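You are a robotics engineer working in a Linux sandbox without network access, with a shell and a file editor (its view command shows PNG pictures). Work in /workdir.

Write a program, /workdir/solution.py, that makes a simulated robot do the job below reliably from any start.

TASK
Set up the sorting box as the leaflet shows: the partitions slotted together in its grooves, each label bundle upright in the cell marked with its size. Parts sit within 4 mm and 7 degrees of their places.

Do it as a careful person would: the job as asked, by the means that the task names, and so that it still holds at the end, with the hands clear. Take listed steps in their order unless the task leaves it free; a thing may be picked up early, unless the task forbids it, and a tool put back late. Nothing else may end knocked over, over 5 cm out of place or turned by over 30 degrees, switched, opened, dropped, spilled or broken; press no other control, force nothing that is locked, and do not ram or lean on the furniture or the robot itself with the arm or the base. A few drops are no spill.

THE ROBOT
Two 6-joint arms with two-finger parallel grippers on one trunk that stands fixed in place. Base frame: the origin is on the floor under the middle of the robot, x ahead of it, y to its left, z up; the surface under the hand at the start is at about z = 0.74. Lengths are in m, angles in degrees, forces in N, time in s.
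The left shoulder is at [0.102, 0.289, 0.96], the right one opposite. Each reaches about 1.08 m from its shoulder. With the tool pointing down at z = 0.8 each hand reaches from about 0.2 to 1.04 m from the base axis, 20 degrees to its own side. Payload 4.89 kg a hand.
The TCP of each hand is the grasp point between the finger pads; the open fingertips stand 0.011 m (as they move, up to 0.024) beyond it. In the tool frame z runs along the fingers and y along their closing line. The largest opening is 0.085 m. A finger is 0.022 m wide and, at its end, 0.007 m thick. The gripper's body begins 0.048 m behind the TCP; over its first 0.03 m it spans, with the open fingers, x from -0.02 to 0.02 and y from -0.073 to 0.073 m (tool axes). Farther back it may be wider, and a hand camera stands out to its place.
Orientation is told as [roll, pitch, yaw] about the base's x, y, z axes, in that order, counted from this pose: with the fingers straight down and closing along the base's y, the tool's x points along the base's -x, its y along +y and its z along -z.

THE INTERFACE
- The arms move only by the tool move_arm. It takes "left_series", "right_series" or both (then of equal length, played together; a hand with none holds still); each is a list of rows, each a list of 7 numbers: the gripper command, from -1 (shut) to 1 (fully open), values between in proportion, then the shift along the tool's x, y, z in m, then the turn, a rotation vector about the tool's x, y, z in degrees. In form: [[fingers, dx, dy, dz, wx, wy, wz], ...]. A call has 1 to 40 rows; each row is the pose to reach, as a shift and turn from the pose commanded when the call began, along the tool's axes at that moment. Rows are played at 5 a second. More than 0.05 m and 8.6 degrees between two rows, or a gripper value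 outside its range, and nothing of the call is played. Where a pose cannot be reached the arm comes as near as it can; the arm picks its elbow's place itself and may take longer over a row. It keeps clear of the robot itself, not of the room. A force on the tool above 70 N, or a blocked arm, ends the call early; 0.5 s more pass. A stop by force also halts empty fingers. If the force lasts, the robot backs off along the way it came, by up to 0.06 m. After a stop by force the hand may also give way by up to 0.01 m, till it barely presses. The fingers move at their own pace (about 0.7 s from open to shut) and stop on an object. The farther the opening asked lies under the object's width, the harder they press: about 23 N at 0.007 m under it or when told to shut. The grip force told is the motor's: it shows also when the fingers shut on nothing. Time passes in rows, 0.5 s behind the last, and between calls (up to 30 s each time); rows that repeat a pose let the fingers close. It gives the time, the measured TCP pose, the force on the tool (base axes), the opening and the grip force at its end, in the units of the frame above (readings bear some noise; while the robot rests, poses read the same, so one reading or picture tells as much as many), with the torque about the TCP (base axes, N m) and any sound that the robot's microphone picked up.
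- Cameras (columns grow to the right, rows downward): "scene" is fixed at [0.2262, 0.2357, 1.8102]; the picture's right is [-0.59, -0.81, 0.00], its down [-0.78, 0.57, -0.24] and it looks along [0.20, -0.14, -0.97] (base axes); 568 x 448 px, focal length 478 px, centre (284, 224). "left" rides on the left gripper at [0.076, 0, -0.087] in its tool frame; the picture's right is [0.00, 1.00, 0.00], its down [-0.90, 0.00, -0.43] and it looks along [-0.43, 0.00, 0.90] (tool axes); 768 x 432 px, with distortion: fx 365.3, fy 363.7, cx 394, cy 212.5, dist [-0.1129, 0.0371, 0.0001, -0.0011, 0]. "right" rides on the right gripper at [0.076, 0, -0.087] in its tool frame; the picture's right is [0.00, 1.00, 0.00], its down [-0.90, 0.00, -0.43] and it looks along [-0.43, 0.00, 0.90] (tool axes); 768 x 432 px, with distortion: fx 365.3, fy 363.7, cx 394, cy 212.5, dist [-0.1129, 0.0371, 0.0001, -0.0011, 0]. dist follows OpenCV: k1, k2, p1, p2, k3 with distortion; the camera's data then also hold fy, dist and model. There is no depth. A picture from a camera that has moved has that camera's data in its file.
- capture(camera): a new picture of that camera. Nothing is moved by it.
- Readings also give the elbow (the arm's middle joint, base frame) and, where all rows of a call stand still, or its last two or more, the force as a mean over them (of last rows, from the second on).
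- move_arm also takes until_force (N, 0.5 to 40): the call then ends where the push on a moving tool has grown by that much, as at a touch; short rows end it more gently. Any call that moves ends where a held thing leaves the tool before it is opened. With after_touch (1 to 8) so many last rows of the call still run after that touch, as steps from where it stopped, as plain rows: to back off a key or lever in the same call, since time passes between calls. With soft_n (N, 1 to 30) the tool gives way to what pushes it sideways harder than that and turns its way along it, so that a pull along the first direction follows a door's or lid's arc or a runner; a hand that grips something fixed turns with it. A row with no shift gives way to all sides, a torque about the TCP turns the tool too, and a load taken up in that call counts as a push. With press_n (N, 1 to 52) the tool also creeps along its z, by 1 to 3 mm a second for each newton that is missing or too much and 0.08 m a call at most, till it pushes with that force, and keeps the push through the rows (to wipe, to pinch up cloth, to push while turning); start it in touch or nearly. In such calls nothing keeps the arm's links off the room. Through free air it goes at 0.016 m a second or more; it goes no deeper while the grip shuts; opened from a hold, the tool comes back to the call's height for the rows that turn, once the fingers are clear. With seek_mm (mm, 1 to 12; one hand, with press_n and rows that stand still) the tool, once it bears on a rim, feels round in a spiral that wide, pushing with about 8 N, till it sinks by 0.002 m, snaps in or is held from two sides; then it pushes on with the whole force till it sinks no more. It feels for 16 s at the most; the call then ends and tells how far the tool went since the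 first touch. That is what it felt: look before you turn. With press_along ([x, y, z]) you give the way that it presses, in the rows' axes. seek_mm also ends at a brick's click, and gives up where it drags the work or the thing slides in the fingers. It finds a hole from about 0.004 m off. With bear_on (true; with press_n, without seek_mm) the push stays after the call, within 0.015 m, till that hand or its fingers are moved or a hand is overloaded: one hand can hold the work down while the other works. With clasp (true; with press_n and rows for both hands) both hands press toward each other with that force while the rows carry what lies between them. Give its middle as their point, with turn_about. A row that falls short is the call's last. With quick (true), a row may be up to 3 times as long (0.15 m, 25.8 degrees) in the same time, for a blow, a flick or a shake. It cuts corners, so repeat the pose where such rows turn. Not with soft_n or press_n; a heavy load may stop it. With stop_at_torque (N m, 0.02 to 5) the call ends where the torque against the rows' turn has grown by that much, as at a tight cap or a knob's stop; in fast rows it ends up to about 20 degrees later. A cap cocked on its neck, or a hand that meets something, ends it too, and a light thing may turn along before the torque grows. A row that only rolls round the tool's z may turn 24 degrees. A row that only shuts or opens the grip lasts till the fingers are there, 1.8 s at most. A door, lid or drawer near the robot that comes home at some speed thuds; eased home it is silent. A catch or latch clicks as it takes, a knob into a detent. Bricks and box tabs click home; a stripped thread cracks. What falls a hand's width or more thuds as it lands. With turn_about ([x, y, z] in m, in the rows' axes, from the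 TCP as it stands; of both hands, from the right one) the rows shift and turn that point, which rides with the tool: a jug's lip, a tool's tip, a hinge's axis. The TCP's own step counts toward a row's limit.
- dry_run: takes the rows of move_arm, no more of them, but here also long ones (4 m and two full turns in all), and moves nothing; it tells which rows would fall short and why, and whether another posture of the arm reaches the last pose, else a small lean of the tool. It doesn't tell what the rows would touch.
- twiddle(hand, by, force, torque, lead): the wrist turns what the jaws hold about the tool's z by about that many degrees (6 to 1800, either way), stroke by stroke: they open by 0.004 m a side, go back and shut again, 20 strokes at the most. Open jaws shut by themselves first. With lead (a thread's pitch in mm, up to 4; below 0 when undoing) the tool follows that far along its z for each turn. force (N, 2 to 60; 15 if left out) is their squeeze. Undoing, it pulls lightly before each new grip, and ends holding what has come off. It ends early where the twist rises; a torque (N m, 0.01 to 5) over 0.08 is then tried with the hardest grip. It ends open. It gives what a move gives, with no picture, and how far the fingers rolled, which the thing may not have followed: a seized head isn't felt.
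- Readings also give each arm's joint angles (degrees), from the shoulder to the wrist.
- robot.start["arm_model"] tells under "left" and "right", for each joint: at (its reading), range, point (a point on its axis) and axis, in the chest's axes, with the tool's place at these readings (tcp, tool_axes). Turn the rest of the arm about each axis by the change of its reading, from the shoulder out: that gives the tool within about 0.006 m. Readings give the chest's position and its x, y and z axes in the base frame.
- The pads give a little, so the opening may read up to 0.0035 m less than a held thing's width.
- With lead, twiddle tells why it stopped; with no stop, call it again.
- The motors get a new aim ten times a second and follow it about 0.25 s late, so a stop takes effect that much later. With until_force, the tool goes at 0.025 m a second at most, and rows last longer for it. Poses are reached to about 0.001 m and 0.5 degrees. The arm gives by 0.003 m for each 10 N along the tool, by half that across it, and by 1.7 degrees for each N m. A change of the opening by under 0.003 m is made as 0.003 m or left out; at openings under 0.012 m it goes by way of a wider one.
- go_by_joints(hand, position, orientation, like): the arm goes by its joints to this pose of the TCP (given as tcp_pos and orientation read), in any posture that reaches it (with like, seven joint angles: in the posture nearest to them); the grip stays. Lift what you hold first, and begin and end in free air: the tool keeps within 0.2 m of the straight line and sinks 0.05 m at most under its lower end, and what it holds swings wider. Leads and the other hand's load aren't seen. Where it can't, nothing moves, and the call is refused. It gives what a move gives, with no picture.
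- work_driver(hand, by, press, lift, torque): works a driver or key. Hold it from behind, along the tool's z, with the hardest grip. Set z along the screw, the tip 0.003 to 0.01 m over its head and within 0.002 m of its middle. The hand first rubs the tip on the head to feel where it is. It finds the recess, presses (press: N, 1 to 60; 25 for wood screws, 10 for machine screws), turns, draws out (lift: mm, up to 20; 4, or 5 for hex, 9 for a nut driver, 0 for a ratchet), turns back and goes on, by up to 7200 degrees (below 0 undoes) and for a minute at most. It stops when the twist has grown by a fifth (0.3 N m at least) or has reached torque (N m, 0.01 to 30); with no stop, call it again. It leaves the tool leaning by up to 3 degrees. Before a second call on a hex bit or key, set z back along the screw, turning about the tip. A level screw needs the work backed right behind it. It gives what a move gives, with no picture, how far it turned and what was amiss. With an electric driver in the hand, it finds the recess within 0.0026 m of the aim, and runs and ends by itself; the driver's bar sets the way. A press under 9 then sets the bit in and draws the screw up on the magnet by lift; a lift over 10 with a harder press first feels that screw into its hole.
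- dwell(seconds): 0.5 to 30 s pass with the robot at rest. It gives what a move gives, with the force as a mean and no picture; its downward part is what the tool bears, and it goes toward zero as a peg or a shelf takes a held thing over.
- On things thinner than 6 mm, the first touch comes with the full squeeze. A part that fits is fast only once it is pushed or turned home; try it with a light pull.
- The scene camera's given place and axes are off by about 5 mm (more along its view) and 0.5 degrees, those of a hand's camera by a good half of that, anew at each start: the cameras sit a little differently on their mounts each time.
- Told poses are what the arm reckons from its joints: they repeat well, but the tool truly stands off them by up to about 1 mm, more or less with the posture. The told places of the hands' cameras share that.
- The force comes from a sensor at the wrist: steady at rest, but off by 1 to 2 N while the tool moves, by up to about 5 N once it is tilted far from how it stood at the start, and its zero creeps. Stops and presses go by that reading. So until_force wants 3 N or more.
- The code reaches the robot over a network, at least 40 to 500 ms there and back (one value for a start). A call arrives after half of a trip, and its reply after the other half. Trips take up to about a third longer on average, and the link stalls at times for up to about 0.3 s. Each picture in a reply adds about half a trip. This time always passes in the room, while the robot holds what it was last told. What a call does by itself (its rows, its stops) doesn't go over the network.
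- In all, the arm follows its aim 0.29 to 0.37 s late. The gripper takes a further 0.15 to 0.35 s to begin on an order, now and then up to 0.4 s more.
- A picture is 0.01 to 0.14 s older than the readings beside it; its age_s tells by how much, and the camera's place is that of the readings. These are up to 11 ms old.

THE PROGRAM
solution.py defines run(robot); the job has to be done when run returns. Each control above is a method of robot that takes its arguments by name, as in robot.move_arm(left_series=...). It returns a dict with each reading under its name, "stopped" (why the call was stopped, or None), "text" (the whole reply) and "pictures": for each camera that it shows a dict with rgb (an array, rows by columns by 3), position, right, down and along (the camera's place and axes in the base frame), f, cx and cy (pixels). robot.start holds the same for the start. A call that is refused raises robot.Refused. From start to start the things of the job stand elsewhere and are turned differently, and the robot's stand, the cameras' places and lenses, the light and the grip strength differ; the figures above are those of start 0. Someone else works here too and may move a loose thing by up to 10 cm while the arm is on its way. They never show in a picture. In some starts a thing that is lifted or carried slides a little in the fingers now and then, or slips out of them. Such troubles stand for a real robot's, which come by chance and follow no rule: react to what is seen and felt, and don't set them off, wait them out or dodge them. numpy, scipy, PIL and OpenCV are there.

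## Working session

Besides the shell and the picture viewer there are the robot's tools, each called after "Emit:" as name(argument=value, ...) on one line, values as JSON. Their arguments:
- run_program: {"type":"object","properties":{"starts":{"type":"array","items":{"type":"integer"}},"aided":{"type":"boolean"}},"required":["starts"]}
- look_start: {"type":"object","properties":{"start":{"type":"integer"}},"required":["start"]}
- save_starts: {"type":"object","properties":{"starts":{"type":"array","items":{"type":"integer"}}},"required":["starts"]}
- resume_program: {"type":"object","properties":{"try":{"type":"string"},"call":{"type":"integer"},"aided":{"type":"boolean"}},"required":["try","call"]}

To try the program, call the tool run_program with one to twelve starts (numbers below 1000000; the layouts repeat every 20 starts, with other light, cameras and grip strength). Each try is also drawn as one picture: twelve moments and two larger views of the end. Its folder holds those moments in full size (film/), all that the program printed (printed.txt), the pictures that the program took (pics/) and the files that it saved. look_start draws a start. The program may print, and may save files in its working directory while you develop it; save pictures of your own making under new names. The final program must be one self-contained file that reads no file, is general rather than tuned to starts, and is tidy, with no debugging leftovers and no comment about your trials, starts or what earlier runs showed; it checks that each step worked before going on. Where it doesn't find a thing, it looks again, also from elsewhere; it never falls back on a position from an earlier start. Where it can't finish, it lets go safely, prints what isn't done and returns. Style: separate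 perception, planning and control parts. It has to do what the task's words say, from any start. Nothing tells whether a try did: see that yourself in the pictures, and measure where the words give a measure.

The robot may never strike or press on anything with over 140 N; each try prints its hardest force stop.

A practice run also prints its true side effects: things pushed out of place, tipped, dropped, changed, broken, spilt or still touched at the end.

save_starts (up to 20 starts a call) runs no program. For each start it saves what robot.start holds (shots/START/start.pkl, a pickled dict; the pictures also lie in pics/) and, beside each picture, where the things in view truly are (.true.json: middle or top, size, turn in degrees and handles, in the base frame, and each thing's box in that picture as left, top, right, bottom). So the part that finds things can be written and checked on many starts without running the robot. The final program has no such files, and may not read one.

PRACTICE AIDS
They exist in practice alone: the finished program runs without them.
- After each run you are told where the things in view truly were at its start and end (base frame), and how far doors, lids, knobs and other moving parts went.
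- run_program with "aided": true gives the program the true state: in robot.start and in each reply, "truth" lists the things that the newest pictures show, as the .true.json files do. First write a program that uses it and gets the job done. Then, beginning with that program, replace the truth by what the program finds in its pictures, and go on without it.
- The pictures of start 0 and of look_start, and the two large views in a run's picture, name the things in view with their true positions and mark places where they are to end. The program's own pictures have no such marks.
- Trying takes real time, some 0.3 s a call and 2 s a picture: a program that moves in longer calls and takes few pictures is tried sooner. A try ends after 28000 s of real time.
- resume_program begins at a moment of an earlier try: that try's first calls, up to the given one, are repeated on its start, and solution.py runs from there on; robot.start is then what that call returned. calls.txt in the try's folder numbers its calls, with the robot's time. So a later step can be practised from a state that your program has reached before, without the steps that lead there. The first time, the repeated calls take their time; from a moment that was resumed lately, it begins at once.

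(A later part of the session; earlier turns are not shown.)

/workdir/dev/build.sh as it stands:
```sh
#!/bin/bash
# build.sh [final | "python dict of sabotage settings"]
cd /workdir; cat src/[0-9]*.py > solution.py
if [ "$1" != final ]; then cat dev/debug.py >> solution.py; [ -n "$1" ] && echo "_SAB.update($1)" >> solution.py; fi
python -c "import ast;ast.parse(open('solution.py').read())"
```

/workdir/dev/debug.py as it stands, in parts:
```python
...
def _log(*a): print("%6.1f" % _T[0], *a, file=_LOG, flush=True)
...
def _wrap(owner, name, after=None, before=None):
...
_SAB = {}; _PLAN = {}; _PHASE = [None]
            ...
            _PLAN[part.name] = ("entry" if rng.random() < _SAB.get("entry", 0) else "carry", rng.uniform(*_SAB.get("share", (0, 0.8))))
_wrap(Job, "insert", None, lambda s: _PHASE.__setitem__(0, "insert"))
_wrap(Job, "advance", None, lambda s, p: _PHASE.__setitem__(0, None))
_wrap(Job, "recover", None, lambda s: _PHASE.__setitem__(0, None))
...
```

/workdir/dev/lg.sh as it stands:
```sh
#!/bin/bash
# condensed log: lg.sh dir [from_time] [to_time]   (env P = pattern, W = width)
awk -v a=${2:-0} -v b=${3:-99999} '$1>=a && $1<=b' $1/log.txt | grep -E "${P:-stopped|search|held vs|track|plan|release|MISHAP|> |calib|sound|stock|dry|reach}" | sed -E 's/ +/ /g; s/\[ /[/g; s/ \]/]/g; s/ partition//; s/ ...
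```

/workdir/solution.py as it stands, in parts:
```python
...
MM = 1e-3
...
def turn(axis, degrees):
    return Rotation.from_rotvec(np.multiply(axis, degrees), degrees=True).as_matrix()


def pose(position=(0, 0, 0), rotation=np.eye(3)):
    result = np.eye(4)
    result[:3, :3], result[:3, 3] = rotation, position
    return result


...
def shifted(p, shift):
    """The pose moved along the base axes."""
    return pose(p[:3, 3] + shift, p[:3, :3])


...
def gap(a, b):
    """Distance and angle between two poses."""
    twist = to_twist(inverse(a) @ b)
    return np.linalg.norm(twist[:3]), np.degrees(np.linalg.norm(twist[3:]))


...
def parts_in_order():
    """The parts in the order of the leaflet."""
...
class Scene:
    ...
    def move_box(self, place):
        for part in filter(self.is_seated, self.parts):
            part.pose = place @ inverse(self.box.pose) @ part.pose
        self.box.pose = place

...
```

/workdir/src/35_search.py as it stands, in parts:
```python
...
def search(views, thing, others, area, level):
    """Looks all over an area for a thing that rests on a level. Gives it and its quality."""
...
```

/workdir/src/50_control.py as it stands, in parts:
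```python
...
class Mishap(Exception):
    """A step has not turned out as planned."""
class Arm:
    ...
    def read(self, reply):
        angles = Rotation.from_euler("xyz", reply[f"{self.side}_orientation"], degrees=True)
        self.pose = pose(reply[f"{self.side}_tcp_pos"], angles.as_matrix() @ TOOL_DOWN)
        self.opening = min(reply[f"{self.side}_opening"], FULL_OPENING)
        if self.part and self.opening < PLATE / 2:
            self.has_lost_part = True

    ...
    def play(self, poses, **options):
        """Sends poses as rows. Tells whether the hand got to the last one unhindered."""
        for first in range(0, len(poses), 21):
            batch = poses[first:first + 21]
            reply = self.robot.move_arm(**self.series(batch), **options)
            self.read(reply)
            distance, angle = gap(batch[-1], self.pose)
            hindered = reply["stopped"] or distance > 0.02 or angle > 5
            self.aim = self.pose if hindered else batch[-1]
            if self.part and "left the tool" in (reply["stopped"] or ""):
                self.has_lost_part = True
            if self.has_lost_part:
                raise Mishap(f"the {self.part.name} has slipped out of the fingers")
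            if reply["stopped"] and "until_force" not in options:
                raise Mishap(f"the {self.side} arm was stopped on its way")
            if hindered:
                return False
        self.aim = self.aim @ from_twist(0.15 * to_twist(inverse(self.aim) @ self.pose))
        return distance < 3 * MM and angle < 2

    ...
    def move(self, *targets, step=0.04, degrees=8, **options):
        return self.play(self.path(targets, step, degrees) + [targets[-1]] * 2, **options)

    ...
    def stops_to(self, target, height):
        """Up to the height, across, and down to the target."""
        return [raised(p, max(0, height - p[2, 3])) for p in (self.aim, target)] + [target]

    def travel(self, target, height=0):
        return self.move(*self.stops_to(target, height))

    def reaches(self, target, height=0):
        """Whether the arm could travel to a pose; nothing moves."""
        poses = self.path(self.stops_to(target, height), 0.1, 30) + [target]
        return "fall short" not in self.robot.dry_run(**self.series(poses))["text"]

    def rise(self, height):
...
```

```bash
cd /workdir; cp -r src tmp/src_v6; for s in 79 60 71 62 67 63; do echo == $s; grep -n MISHAP runs/019_start$s/log.txt; done; T=$(grep "right arm was stopped" runs/019_start79/log.txt | awk '{print $1}'); P="." W=220 dev/lg.sh runs/019_start79 $(python -c "print($T-60,$T+8)") | grep -v capture
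```

```text
== 79
111: 157.4 MISHAP the left cross partition has slipped out of the fingers
144: 218.1 MISHAP the right arm was stopped on its way
== 60
161: 244.1 MISHAP the right cross partition has slipped out of the fingers
190: 302.5 MISHAP the fingers have missed the right cross partition
350: 555.9 MISHAP the bundle M has slipped out of the fingers
== 71
254: 332.7 MISHAP the fingers have missed the bundle M
== 62
302: 517.0 MISHAP the fingers have missed the bundle M
== 67
112: 160.0 MISHAP the left cross partition has slipped out of the fingers
389: 562.6 MISHAP the fingers have missed the bundle L
== 63
161: 224.0 MISHAP the right cross partition has slipped out of the fingers
345: 528.9 MISHAP the bundle M has slipped out of the fingers
465: 704.4 MISHAP the bundle XL has slipped out of the fingers
 159.5 > look_round left cross
 162.5 #77 l rows 11 at [434.1 62.9 889.3] off [0. 0.2 -0.2] [-0.2 -0.1 -0.2] op 84.7 F [0.6 -0.4 -0.2] j7 -90 
 167.5 #79 l rows 21 at [434.1 62.9 889.4] off [-0.1 -0.2 -0.3] [-0.1 0.1 0.] op 84.7 F [0.6 0.8 -0.6] j7 73 
 170.2 #80 l rows 10 at [434.2 62.9 889.4] off [0.2 -0.3 -0.3] [-0.2 0.1 0.1] op 84.7 F [0. -0.4 -0.5] j7 135 
 173.6 #82 l rows 13 at [434.1 62.8 889.4] off [-0.1 -0.2 -0.3] [-0.1 0.1 0.] op 84.7 F [0.4 0.3 0.] j7 55 
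 177.0 #84 l rows 13 at [434.1 62.7 889.5] off [-0.3 0. -0.4] [0. 0.1 -0.1] op 84.7 F [0.4 0.4 -0.1] j7 -25 
 177.0 follow box q0.89 [0.3 0.1 0.] [0. -0. -0.]
 177.0 search_fallen left cross q1.07 [428.3 86.9 750.9] [55.3 67.3 83.6] dbg8
 177.0 follow left cross q0.27 [11. -18.6 -0.4] [1.4 5.6 -5.]
 177.0 > look_at left cross
 188.4 #87 l rows 9 at [448.7 91. 889.2] off [0.2 0. -0.1] [0.2 0.1 0.1] op 84.7 F [0.5 0. -0.4] j7 26 
 191.8 #89 l rows 13 at [448.7 91.1 889.2] off [0.2 -0.2 -0.1] [0.2 -0. -0.] op 84.7 F [0.5 0.3 0.4] j7 -54 
 191.8 follow left cross q1.09 [0. -0.1 -0.1] [-1. 0. 0.4]
 191.8 track left cross True seated False [50.7 -106.6 -10.4] [63.2 -52.4 -65.7] dbg9
 191.8 plan left left cross None
 197.1 #91 l rows 21 at [249.5 800.3 1199.8] off [-0. 0.6 0.2] [0.1 -0.2 0.2] op 84.7 F [-0.6 0.8 -0.2] j7 -22 
 198.0 #92 l rows 1 at [249.6 800. 1200.] off [0.2 0.3 0.] [0. -0.2 0.3] op 84.7 F [-0.2 0.3 0.2] j7 -22 
 198.0 plan right left cross ('grasp', '[-33. 17. 22.8] [0.5 127.1 -127.1]', 34, 54, 'cost 5.0', False)
 198.0 > pick right left cross
 206.9 #94 r rows 21 at [415.8 -52.6 926.3] off [0.8 -1.3 1.9] [0.1 0.1 -0.1] op 54.3 F [-0.5 -0.5 0.1] j7 -49 
 209.9 #95 r rows 7 at [438.6 54. 835.2] off [1.3 -0.2 1.6] [0.3 0.2 -0.1] op 54.3 F [-0.8 -0.3 0.3] j7 -61 
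 212.8 #96 r rows 11 feel at [438.6 54.2 809.1] off [1.1 -0.2 1.9] [0.2 0.2 -0.1] op 54.3 F [-0.8 -0.3 0.4] j7 -60 
 215.6 #97 r rows 12 feel at [446.4 56.4 775.4] off [0.5 -0.3 -2.4] [0.2 0.1 -0.] op 53.9 F [-0.1 0.2 1.2] j7 -61 STOP11 force on the tool changed by as mu
 216.9 #98 r rows 3 at [446.6 56.4 776.5] off [0. -0.4 0.5] [0.1 0. 0.] op 54.3 F [-0.8 -0.1 0.6] j7 -61 
 218.1 #99 r rows 5 at [446.6 56.4 776.5] off [0. -0.4 0.4] [0.1 0. 0.] op 0.0 F [-0.6 0. 0.4] j7 -61 STOP3 held thing left the tool; the comma
 218.1 MISHAP the right arm was stopped on its way
 218.1 > recover
 222.4 #102 r rows 7 at [446.5 56. 796.6] off [0.4 0.1 -0.1] [0. 0. 0.] op 0.0 F [-0.8 -0.5 -0.2] j7 -61 
 224.5 #103 r rows 7 at [446.2 56. 888.9] off [0.3 0.5 0.1] [0. 0. 0.] op 0.0 F [-0.3 -0.3 -0.4] j7 -61 
 224.5 > survey
```

```bash
cd /workdir; for a in "71 332.7" "62 517" "67 562.6" "60 302.5"; do set -- $a; echo == $1; P="." W=200 dev/lg.sh runs/019_start$1 $(python -c "print($2-22,$2+0.1)") | grep -v capture | tail -12;  P="follow|search|track|plan" W=200 dev/lg.sh runs/019_start$1 $(python -c "print($2+.1,$2+70)") | grep -E " (M|L|right cross) " | head -6; done
```

```text
== 71
 318.0 #159 l rows 13 at [484.5 -267.1 889.] off [0.1 -0.2 -0.2] [-0.1 0.1 -0.1] op 85.0 F [-0.1 0.4 0.4] j7 56 
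 318.0 follow M q1.04 [-0.2 -0.4 -0.3] [-0.6 -0. -0.2]
 318.0 track M True seated False [221.8 -58.2 -12.7] [0.5 -0.2 -82.5] dbg21
 318.0 plan left M ('grasp', '[0. 0. 33.4] [127.3 -127.3 0.]', 42, 62, 'cost 2.0', False)
 318.0 > pick left M
 322.9 #162 l rows 16 at [484.5 -265.9 840.4] off [0. -0.1 0.1] [-0.1 -0. -0.] op 62.6 F [-0.1 0.5 0.9] j7 -34 
 325.9 #163 l rows 11 feel at [485.2 -266.3 805.4] off [-0.2 0.5 0.1] [-0.1 -0. -0.] op 62.6 F [0.1 0.2 0.6] j7 -35 
 328.4 #164 l rows 5 at [485.2 -266.3 805.5] off [-0.1 0.4 -0.1] [-0.1 -0. -0.] op 0.0 F [0.1 0.5 0.8] j7 -35 
 330.9 #165 l rows 5 at [485.2 -266.3 805.5] off [-0.1 0.4 -0.] [-0. -0. -0.] op 62.6 F [0.1 0.3 0.5] j7 -35 
 332.7 #166 l rows 6 at [484.6 -266. 840.3] off [-0. -0.2 0.2] [-0. -0. -0.] op 62.6 F [0.2 -0.3 0.6] j7 -34 
 332.7 MISHAP the fingers have missed the M
 332.7 > recover
 362.9 follow right cross q0.89 [-0.3 -0.2 -0.] [-0.2 -0.1 -0.]
 362.9 follow M q-0.37 [1.3 2.6 -1.5] [3. 1.6 -4.6]
 362.9 follow L q0.82 [-0.6 -0.2 0.5] [0.9 -0.7 -0.]
 362.9 search M q1.01 [549.6 -198. 772.5] [-0.7 -0.4 6.5]
 381.2 follow M q1.06 [-0.3 -0. -0.3] [-0.4 -0.2 -0.2]
 381.2 track M True seated False [152.4 6.4 -12.6] [0.3 -0.1 -83.] dbg23
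== 62
 502.0 #202 l rows 14 at [532.7 -137.9 890.1] off [-0.3 0.1 -0.1] [-0.2 0.1 -0.2] op 85.0 F [0. 0.1 0.] j7 8 
 502.0 follow M q1.07 [0.2 0. -0.3] [0.4 0. -0.]
 502.0 track M True seated False [-142.7 10.8 -12.2] [0.4 0.2 58.1] dbg23
 502.0 plan left M ('grasp', '[0. 0. 34.7] [180. -0. 0.]', 30, 50, 'cost 0.0', False)
 502.0 > pick left M
 506.0 #205 l rows 5 at [532.2 -136.9 843.4] off [0.5 0.2 0.1] [0.1 0. -0.3] op 50.6 F [0.3 -0.1 0.2] j7 7 
 509.3 #206 l rows 11 feel at [532.7 -137.4 808.2] off [-0.2 0.3 0.3] [0.1 0. -0.3] op 50.6 F [-0.1 0.7 -0.1] j7 7 
 512.0 #207 l rows 5 at [532.7 -137.4 808.3] off [-0.2 0.2 0.2] [0. 0. -0.] op 0.0 F [-0.2 0.4 0.] j7 7 
 514.7 #208 l rows 5 at [532.7 -137.4 808.3] off [-0.1 0.2 0.1] [0. 0. -0.] op 49.9 F [-0.4 0.5 -0.3] j7 7 
 517.0 #209 l rows 6 at [532.8 -137.4 843.1] off [-0.2 -0.1 0.3] [0. 0. -0.] op 49.9 F [0.4 0.1 -0.7] j7 7 
 517.0 MISHAP the fingers have missed the M
 517.0 > recover
 552.5 follow right cross q0.95 [-0. -0.3 -0.2] [-0.4 -0.5 0.1]
 552.5 follow M q-0.14 [-3.9 19.9 15.7] [9.9 -7.5 -6.1]
 552.5 follow L q1.00 [0.4 0.4 -0.1] [0. -0. 0.1]
 552.5 search M q1.02 [531.4 -196.4 773.6] [-0.5 -0. -29.]
 575.3 follow M q1.07 [-0. -0.3 0.5] [0. -0.2 -0.1]
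 575.3 track M True seated False [-200.9 11. -11.9] [0.5 0.2 61.2] dbg25
== 67
 550.3 #265 l rows 13 at [400.8 -76.1 888.8] off [-0.3 0.2 -0.1] [-0. 0. -0.1] op 85.0 F [0.3 0.5 -0.7] j7 -84 
 550.3 follow L q1.06 [0.1 0. -0.1] [-0.4 -0.1 0.]
 550.3 track L True seated False [-83.5 96.8 -12.3] [-0.7 0.2 -36.1] dbg30
 550.3 plan left L ('grasp', '[0. 0. 34.7] [180. -0. 0.]', 30, 50, 'cost 0.2', False)
 550.3 > pick left L
 552.8 #268 l rows 5 at [400.2 -75.2 842.1] off [-0.1 0. 0.1] [-0.1 -0.1 -0.1] op 50.4 F [-0.7 0.8 0.] j7 -84 
 555.8 #269 l rows 11 feel at [400.6 -75.2 807.4] off [0.1 -0.1 -0.2] [0. -0.1 -0.1] op 50.4 F [0.4 0.8 0.3] j7 -84 
 558.1 #270 l rows 5 at [400.5 -75.2 807.4] off [0. -0.1 -0.2] [0. -0.1 -0.1] op 0.0 F [0.2 0.8 0.4] j7 -84 
 560.7 #271 l rows 5 at [400.5 -75.2 807.4] off [0. -0.1 -0.1] [0. -0.1 -0.1] op 50.0 F [0.4 1. 0.5] j7 -84 
 562.6 #272 l rows 6 at [400.5 -74.9 842.] off [0.2 0.1 0.3] [-0.1 -0. -0.1] op 50.0 F [-0.1 0.7 -0.8] j7 -84 
 562.6 MISHAP the fingers have missed the L
 562.6 > recover
 594.1 follow right cross q0.88 [-0.3 -0.2 -0.3] [-0.2 -0.4 0.2]
 594.1 follow M q0.85 [0.4 -0.1 -0.8] [-0.6 -1.4 -0.6]
 594.1 follow L q-0.28 [-7.9 -13.3 9.5] [5.4 -0.1 1.7]
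 594.1 search L q0.92 [394.6 -135.4 772.5] [-0.1 0.1 53.5]
 612.9 follow L q1.05 [0.4 -0.3 0.] [-0.4 -0. 0.2]
 612.9 track L True seated False [-143. 101.9 -12.2] [-0.4 0.2 -35.7] dbg32
== 60
 283.3 #121 l rows 12 at [363.9 114.7 890.] off [0.2 0.1 -0.4] [0.1 -0.1 0.1] op 85.0 F [0.5 0.4 0.6] j7 -34 
 283.3 follow right cross q1.01 [-0.1 -0.4 0.4] [-0.4 0.1 0.1]
 283.3 track right cross True seated False [45. -94.5 36.7] [-79.7 46.1 -48.8] dbg14
 283.3 plan left right cross None
 289.1 #123 l rows 21 at [249.4 799.5 1200.4] off [0.7 0.3 -0.4] [-0.1 0.2 0.] op 85.0 F [0.5 0.2 0.4] j7 -22 
 290.2 #124 l rows 1 at [249.4 799.3 1200.5] off [0.9 0.2 -0.5] [-0.1 0.2 0.] op 85.0 F [0.5 0.2 0.5] j7 -22 
 290.2 plan right right cross ('grasp', '[-25.5 -17. 28.6] [-17.7 -118.1 -118.1]', 34, 54, 'cost 2.7', False)
 290.2 > pick right right cross
 300.2 #128 r rows 21 at [369.7 -61.3 940.2] off [-0.5 -1.5 -1.] [0.3 0.1 -0.] op 54.5 F [-0.4 -0.3 -0.3] j7 -66 
 302.5 #129 r rows 7 at [392.8 79.4 853.4] off [0.1 -2.2 -2.2] [0.2 0.1 0.] op 54.0 F [-0.6 0.2 0.] j7 -83 
 302.5 MISHAP the fingers have missed the right cross
 302.5 > recover
 344.3 follow right cross q1.05 [0.1 0.2 -0.2] [0.3 0.1 -0.2]
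 344.3 follow M q1.00 [0.2 -0.3 0.1] [-0.2 0.1 -0.1]
 344.3 follow L q0.92 [-0. -0.1 -0.3] [-0.2 0. -0.1]
 358.8 follow right cross q1.01 [-0. -0.5 -0.1] [-0.3 -0.1 0.2]
 358.8 track right cross True seated False [44.7 -94.7 37.] [-79.8 46.1 -48.8] dbg16
 358.8 plan left right cross None
```

```bash
cd /workdir; cat > dev/offs.py <<'E'
import re,sys,glob,numpy as np
rows=[]
for f in sys.argv[1:]:
    prev={}
    for l in open(f+'/log.txt'):
        m=re.search(r'#(\d+) ([lr]) rows (\d+)( feel)? at \[(.*?)\] off \[(.*?)\] \[(.*?)\] op (\S+) F \[(.*?)\] j7 (\S+) ?(.*)',l)
        if m:
            at=np.array(m[5].split(),float); off=np.array(m[6].split(),float); rot=np.array(m[7].split(),float)
            d=np.linalg.norm(at-prev.get(m[2],at)); prev[m[2]]=at
            if not m[11].strip(): rows.append((m[2]=='l',bool(m[4]),d,np.linalg.norm(off),np.linalg.norm(rot),int(m[3])))
r=np.array(rows,float)
for left in (1,0):
  for feel in (0,1):
    for lo,hi in ((0,100),(100,400),(400,2000)):
        k=(r[:,0]==left)&(r[:,1]==feel)&(r[:,2]>=lo)&(r[:,2]<hi)
        if k.sum(): print('LR'[1-left],'feel'*feel,lo,hi,k.sum(),np.percentile(r[k,3],[50,90,99,100]).round(1),np.percentile(r[k,4],[50,90,99,100]).round(2))
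E
python dev/offs.py runs/019_* runs/018_*
```

```text
L  0 100 2020 [0.4 0.8 1.3 4.7] [0.17 0.32 0.44 0.63]
L  100 400 410 [0.5 0.9 2.1 3.9] [0.22 0.36 0.46 0.55]
L  400 2000 42 [1.  2.  4.  4.8] [0.3  0.42 0.48 0.5 ]
L feel 0 100 707 [0.5 0.9 1.5 2. ] [0.24 0.37 0.47 0.55]
R  0 100 71 [0.7 1.7 3.5 4.4] [0.22 0.32 0.44 0.49]
R  100 400 349 [ 0.7  1.4  6.  12.2] [0.22 0.32 0.44 0.49]
R  400 2000 342 [ 0.7  1.3  5.9 10.5] [0.24 0.36 0.49 0.57]
R feel 0 100 14 [1.2 2.1 2.3 2.4] [0.19 0.33 0.37 0.37]
```

```bash
cd /workdir; python - <<'E'
import re,glob,numpy as np
for f in sorted(glob.glob('runs/01[89]_*')):
    for l in open(f+'/log.txt'):
        m=re.search(r'#(\d+) ([lr]) rows (\d+)( feel)? at \[(.*?)\] off \[(.*?)\] \[(.*?)\] op (\S+) F \[(.*?)\] j7 (\S+) ?(.*)',l)
        if m and not m[11].strip() and np.linalg.norm(np.array(m[6].split(),float))>3: print(f[5:],re.sub(' +',' ',l.strip())[:130])
E
```

```text
018_start30 214.4 #92 r rows 9 at [ 553.2 -222.6 931.7] off [-3.1 1.1 1. ] [-0.1 0.1 -0.2] op 85.0 F [ 0.1 -2.7 -0.1] j7 -136
018_start32 534.8 #211 r rows 21 at [ 340.4 -500.8 1151.3] off [-1.1 7.1 7.7] [ 0.2 -0.1 0.5] op 44.1 F [ 0. -0.2 -0.1] j7 -95
018_start32 539.1 #212 r rows 17 at [ 244.2 -790.6 1194.7] off [11. -0.3 5.3] [ 0.2 -0.2 0.4] op 44.1 F [-0.1 0.6 0.2] j7 -22
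018_start32 547.4 #214 r rows 21 at [ 516. -360.3 993.8] off [-3.9 0.7 7.2] [-0.1 -0. 0. ] op 44.1 F [-1.5 -0.7 -0.2] j7 -100
018_start32 550.2 #215 r rows 9 at [ 605.9 -216.9 927.4] off [-1.7 -2.3 6.8] [0.3 0. 0.2] op 44.1 F [-1.6 -1.3 -0.5] j7 -135
018_start32 581.9 #232 r rows 21 at [ 335.9 -649.2 1129.5] off [4.3 4.9 4.4] [ 0.1 -0.2 0.2] op 44.1 F [-0.9 0. -0.4] j7 -47
018_start32 584.7 #233 r rows 9 at [ 245.2 -793.3 1197.2] off [ 8.2 -0.8 2.8] [ 0. -0.2 0.4] op 44.1 F [0.1 0.1 0. ] j7 -22
018_start32 620.8 #247 r rows 21 at [ 516.3 -361.9 995.9] off [-3.3 0.5 4.7] [0.1 0.1 0.1] op 44.1 F [-0.8 -1.1 -0.1] j7 -100
018_start32 623.6 #248 r rows 9 at [ 606.2 -218.4 928.3] off [-0.8 -2.2 5.1] [ 0.1 -0.1 0.2] op 44.1 F [-1.7 -1. -0.6] j7 -135
018_start32 651.9 #262 r rows 21 at [ 336.1 -650.9 1130.4] off [3.7 3.4 3.3] [-0. -0.2 0.4] op 44.1 F [-0.3 0. -0.1] j7 -47
018_start32 654.7 #263 r rows 9 at [ 246.9 -795. 1197.6] off [ 5.9 -0.2 2.4] [-0. 0.1 0.1] op 44.1 F [-0.2 0.2 -0.6] j7 -22
018_start38 378.3 #176 r rows 9 at [461.4 168.2 821.8] off [ 2.9 0.5 -1. ] [-0.2 -0.1 -0.1] op 85.0 F [ 0.4 -0.2 -0.2] j7 45
018_start38 382.6 #179 r rows 7 at [461. 168.7 841.7] off [ 2.9 0.9 -0.8] [-0.1 -0.1 -0.1] op 85.0 F [-0.3 0.5 0. ] j7 45
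019_start60 302.5 #129 r rows 7 at [392.8 79.4 853.4] off [ 0.1 -2.2 -2.2] [0.2 0.1 0. ] op 54.0 F [-0.6 0.2 0. ] j7 -83
019_start67 279.2 #129 r rows 5 at [392.2 152.4 764.2] off [ 0.1 -1.1 -4.3] [ 0.2 -0.1 0. ] op 74.0 F [-1. -2.4 12.5] j7 -55
019_start79 236.2 #106 l rows 21 at [ 486.7 34.9 1139.5] off [ 2.7 -1.3 3.7] [-0.5 -0. -0. ] op 84.7 F [ 0.4 0.5 -0.7] j7 25
019_start79 237.5 #107 l rows 3 at [ 497.8 -0.9 1137.4] off [ 3.2 -0.9 3.3] [-0.2 -0.1 0.1] op 84.7 F [-0.4 0. 0.2] j7 24
019_start79 240.5 #109 l rows 8 at [ 507.6 -174.3 1016.3] off [ 2.3 -0.7 3.1] [-0.2 -0.1 0.1] op 84.7 F [-0.7 -0.1 0.4] j7 35
```

```bash
cd /workdir; python - <<'E'
def sub(path, old, new):
    s=open(path).read(); assert s.count(old)==1,(path,old,s.count(old)); open(path,'w').write(s.replace(old,new))
c='src/50_control.py'
sub(c,'''            if self.part and "left the tool" in (reply["stopped"] or ""):
                self.has_lost_part = True
            if self.has_lost_part:
                raise Mishap(f"the {self.part.name} has slipped out of the fingers")
            if reply["stopped"] and "until_force" not in options:
''','''            slipped = "left the tool" in (reply["stopped"] or "")
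            if self.part and (slipped or self.has_lost_part):
                self.has_lost_part = True
                raise Mishap(f"the {self.part.name} has slipped out of the fingers")
            if reply["stopped"] and not slipped and "until_force" not in options:
''')
sub(c,'''    def travel(self, target, height=0):
        return self.move(*self.stops_to(target, height))
''','''    def travel(self, target, height=0):
        """Goes through free air, and makes up for the drift of a long way. Tells if it got there."""
        arrived = self.move(*self.stops_to(target, height))
        if 2 * MM < gap(self.pose, target)[0] < 0.02:
            self.aim = pose(self.pose[:3, 3], self.aim[:3, :3])
            arrived = self.move(target)
        return arrived
''')
d='dev/debug.py'
sub(d,'''_wrap(Job, "insert", None, lambda s: _PHASE.__setitem__(0, "insert"))
''','''    if rng.random() < _SAB.get("box", 0):
        _MOVES[parts_in_order()[rng.integers(9)].name] = turn(Z, rng.uniform(0, 360)) @ X * rng.choice([0.008, 0.015, 0.025, 0.048, 0.07, 0.1])
_MOVES = {}
def _fake_move(job):
    shift = _MOVES.pop(job.arm.part.name, None)
    if shift is not None:
        job.scene.move_box(shifted(job.scene.box.pose, shift)); print("SABOTAGE box belief", job.arm.part.name, shift * 1e3); _log("SABOTAGE box belief", shift * 1e3)
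_wrap(Job, "insert", None, _fake_move)
_wrap(Job, "insert", None, lambda s: _PHASE.__setitem__(0, "insert"))
''')
E
dev/build.sh "dict(partition=0.7,bundle=0.25,entry=0.25,share=(0.1,0.95),box=0.6,seed=2)"; sed -n '/^def _plan_sabotage/,/^class _Robot/p' solution.py
```

```text
def _plan_sabotage(robot):
    rng = np.random.default_rng(int(abs(sum(robot.start["left_tcp_pos"]) + sum(robot.start["right_tcp_pos"])) * 1e4) + _SAB.get("seed", 0))
    for part in parts_in_order():
        if rng.random() < _SAB.get("bundle" if part.is_bundle else "partition", 0):
            _PLAN[part.name] = ("entry" if rng.random() < _SAB.get("entry", 0) else "carry", rng.uniform(*_SAB.get("share", (0, 0.8))))
    if rng.random() < _SAB.get("box", 0):
        _MOVES[parts_in_order()[rng.integers(9)].name] = turn(Z, rng.uniform(0, 360)) @ X * rng.choice([0.008, 0.015, 0.025, 0.048, 0.07, 0.1])
_MOVES = {}
def _fake_move(job):
    shift = _MOVES.pop(job.arm.part.name, None)
    if shift is not None:
        job.scene.move_box(shifted(job.scene.box.pose, shift)); print("SABOTAGE box belief", job.arm.part.name, shift * 1e3); _log("SABOTAGE box belief", shift * 1e3)
_wrap(Job, "insert", None, _fake_move)
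_wrap(Job, "insert", None, lambda s: _PHASE.__setitem__(0, "insert"))
_wrap(Job, "advance", None, lambda s, p: _PHASE.__setitem__(0, None))
_wrap(Job, "recover", None, lambda s: _PHASE.__setitem__(0, None))
class _Robot:
```

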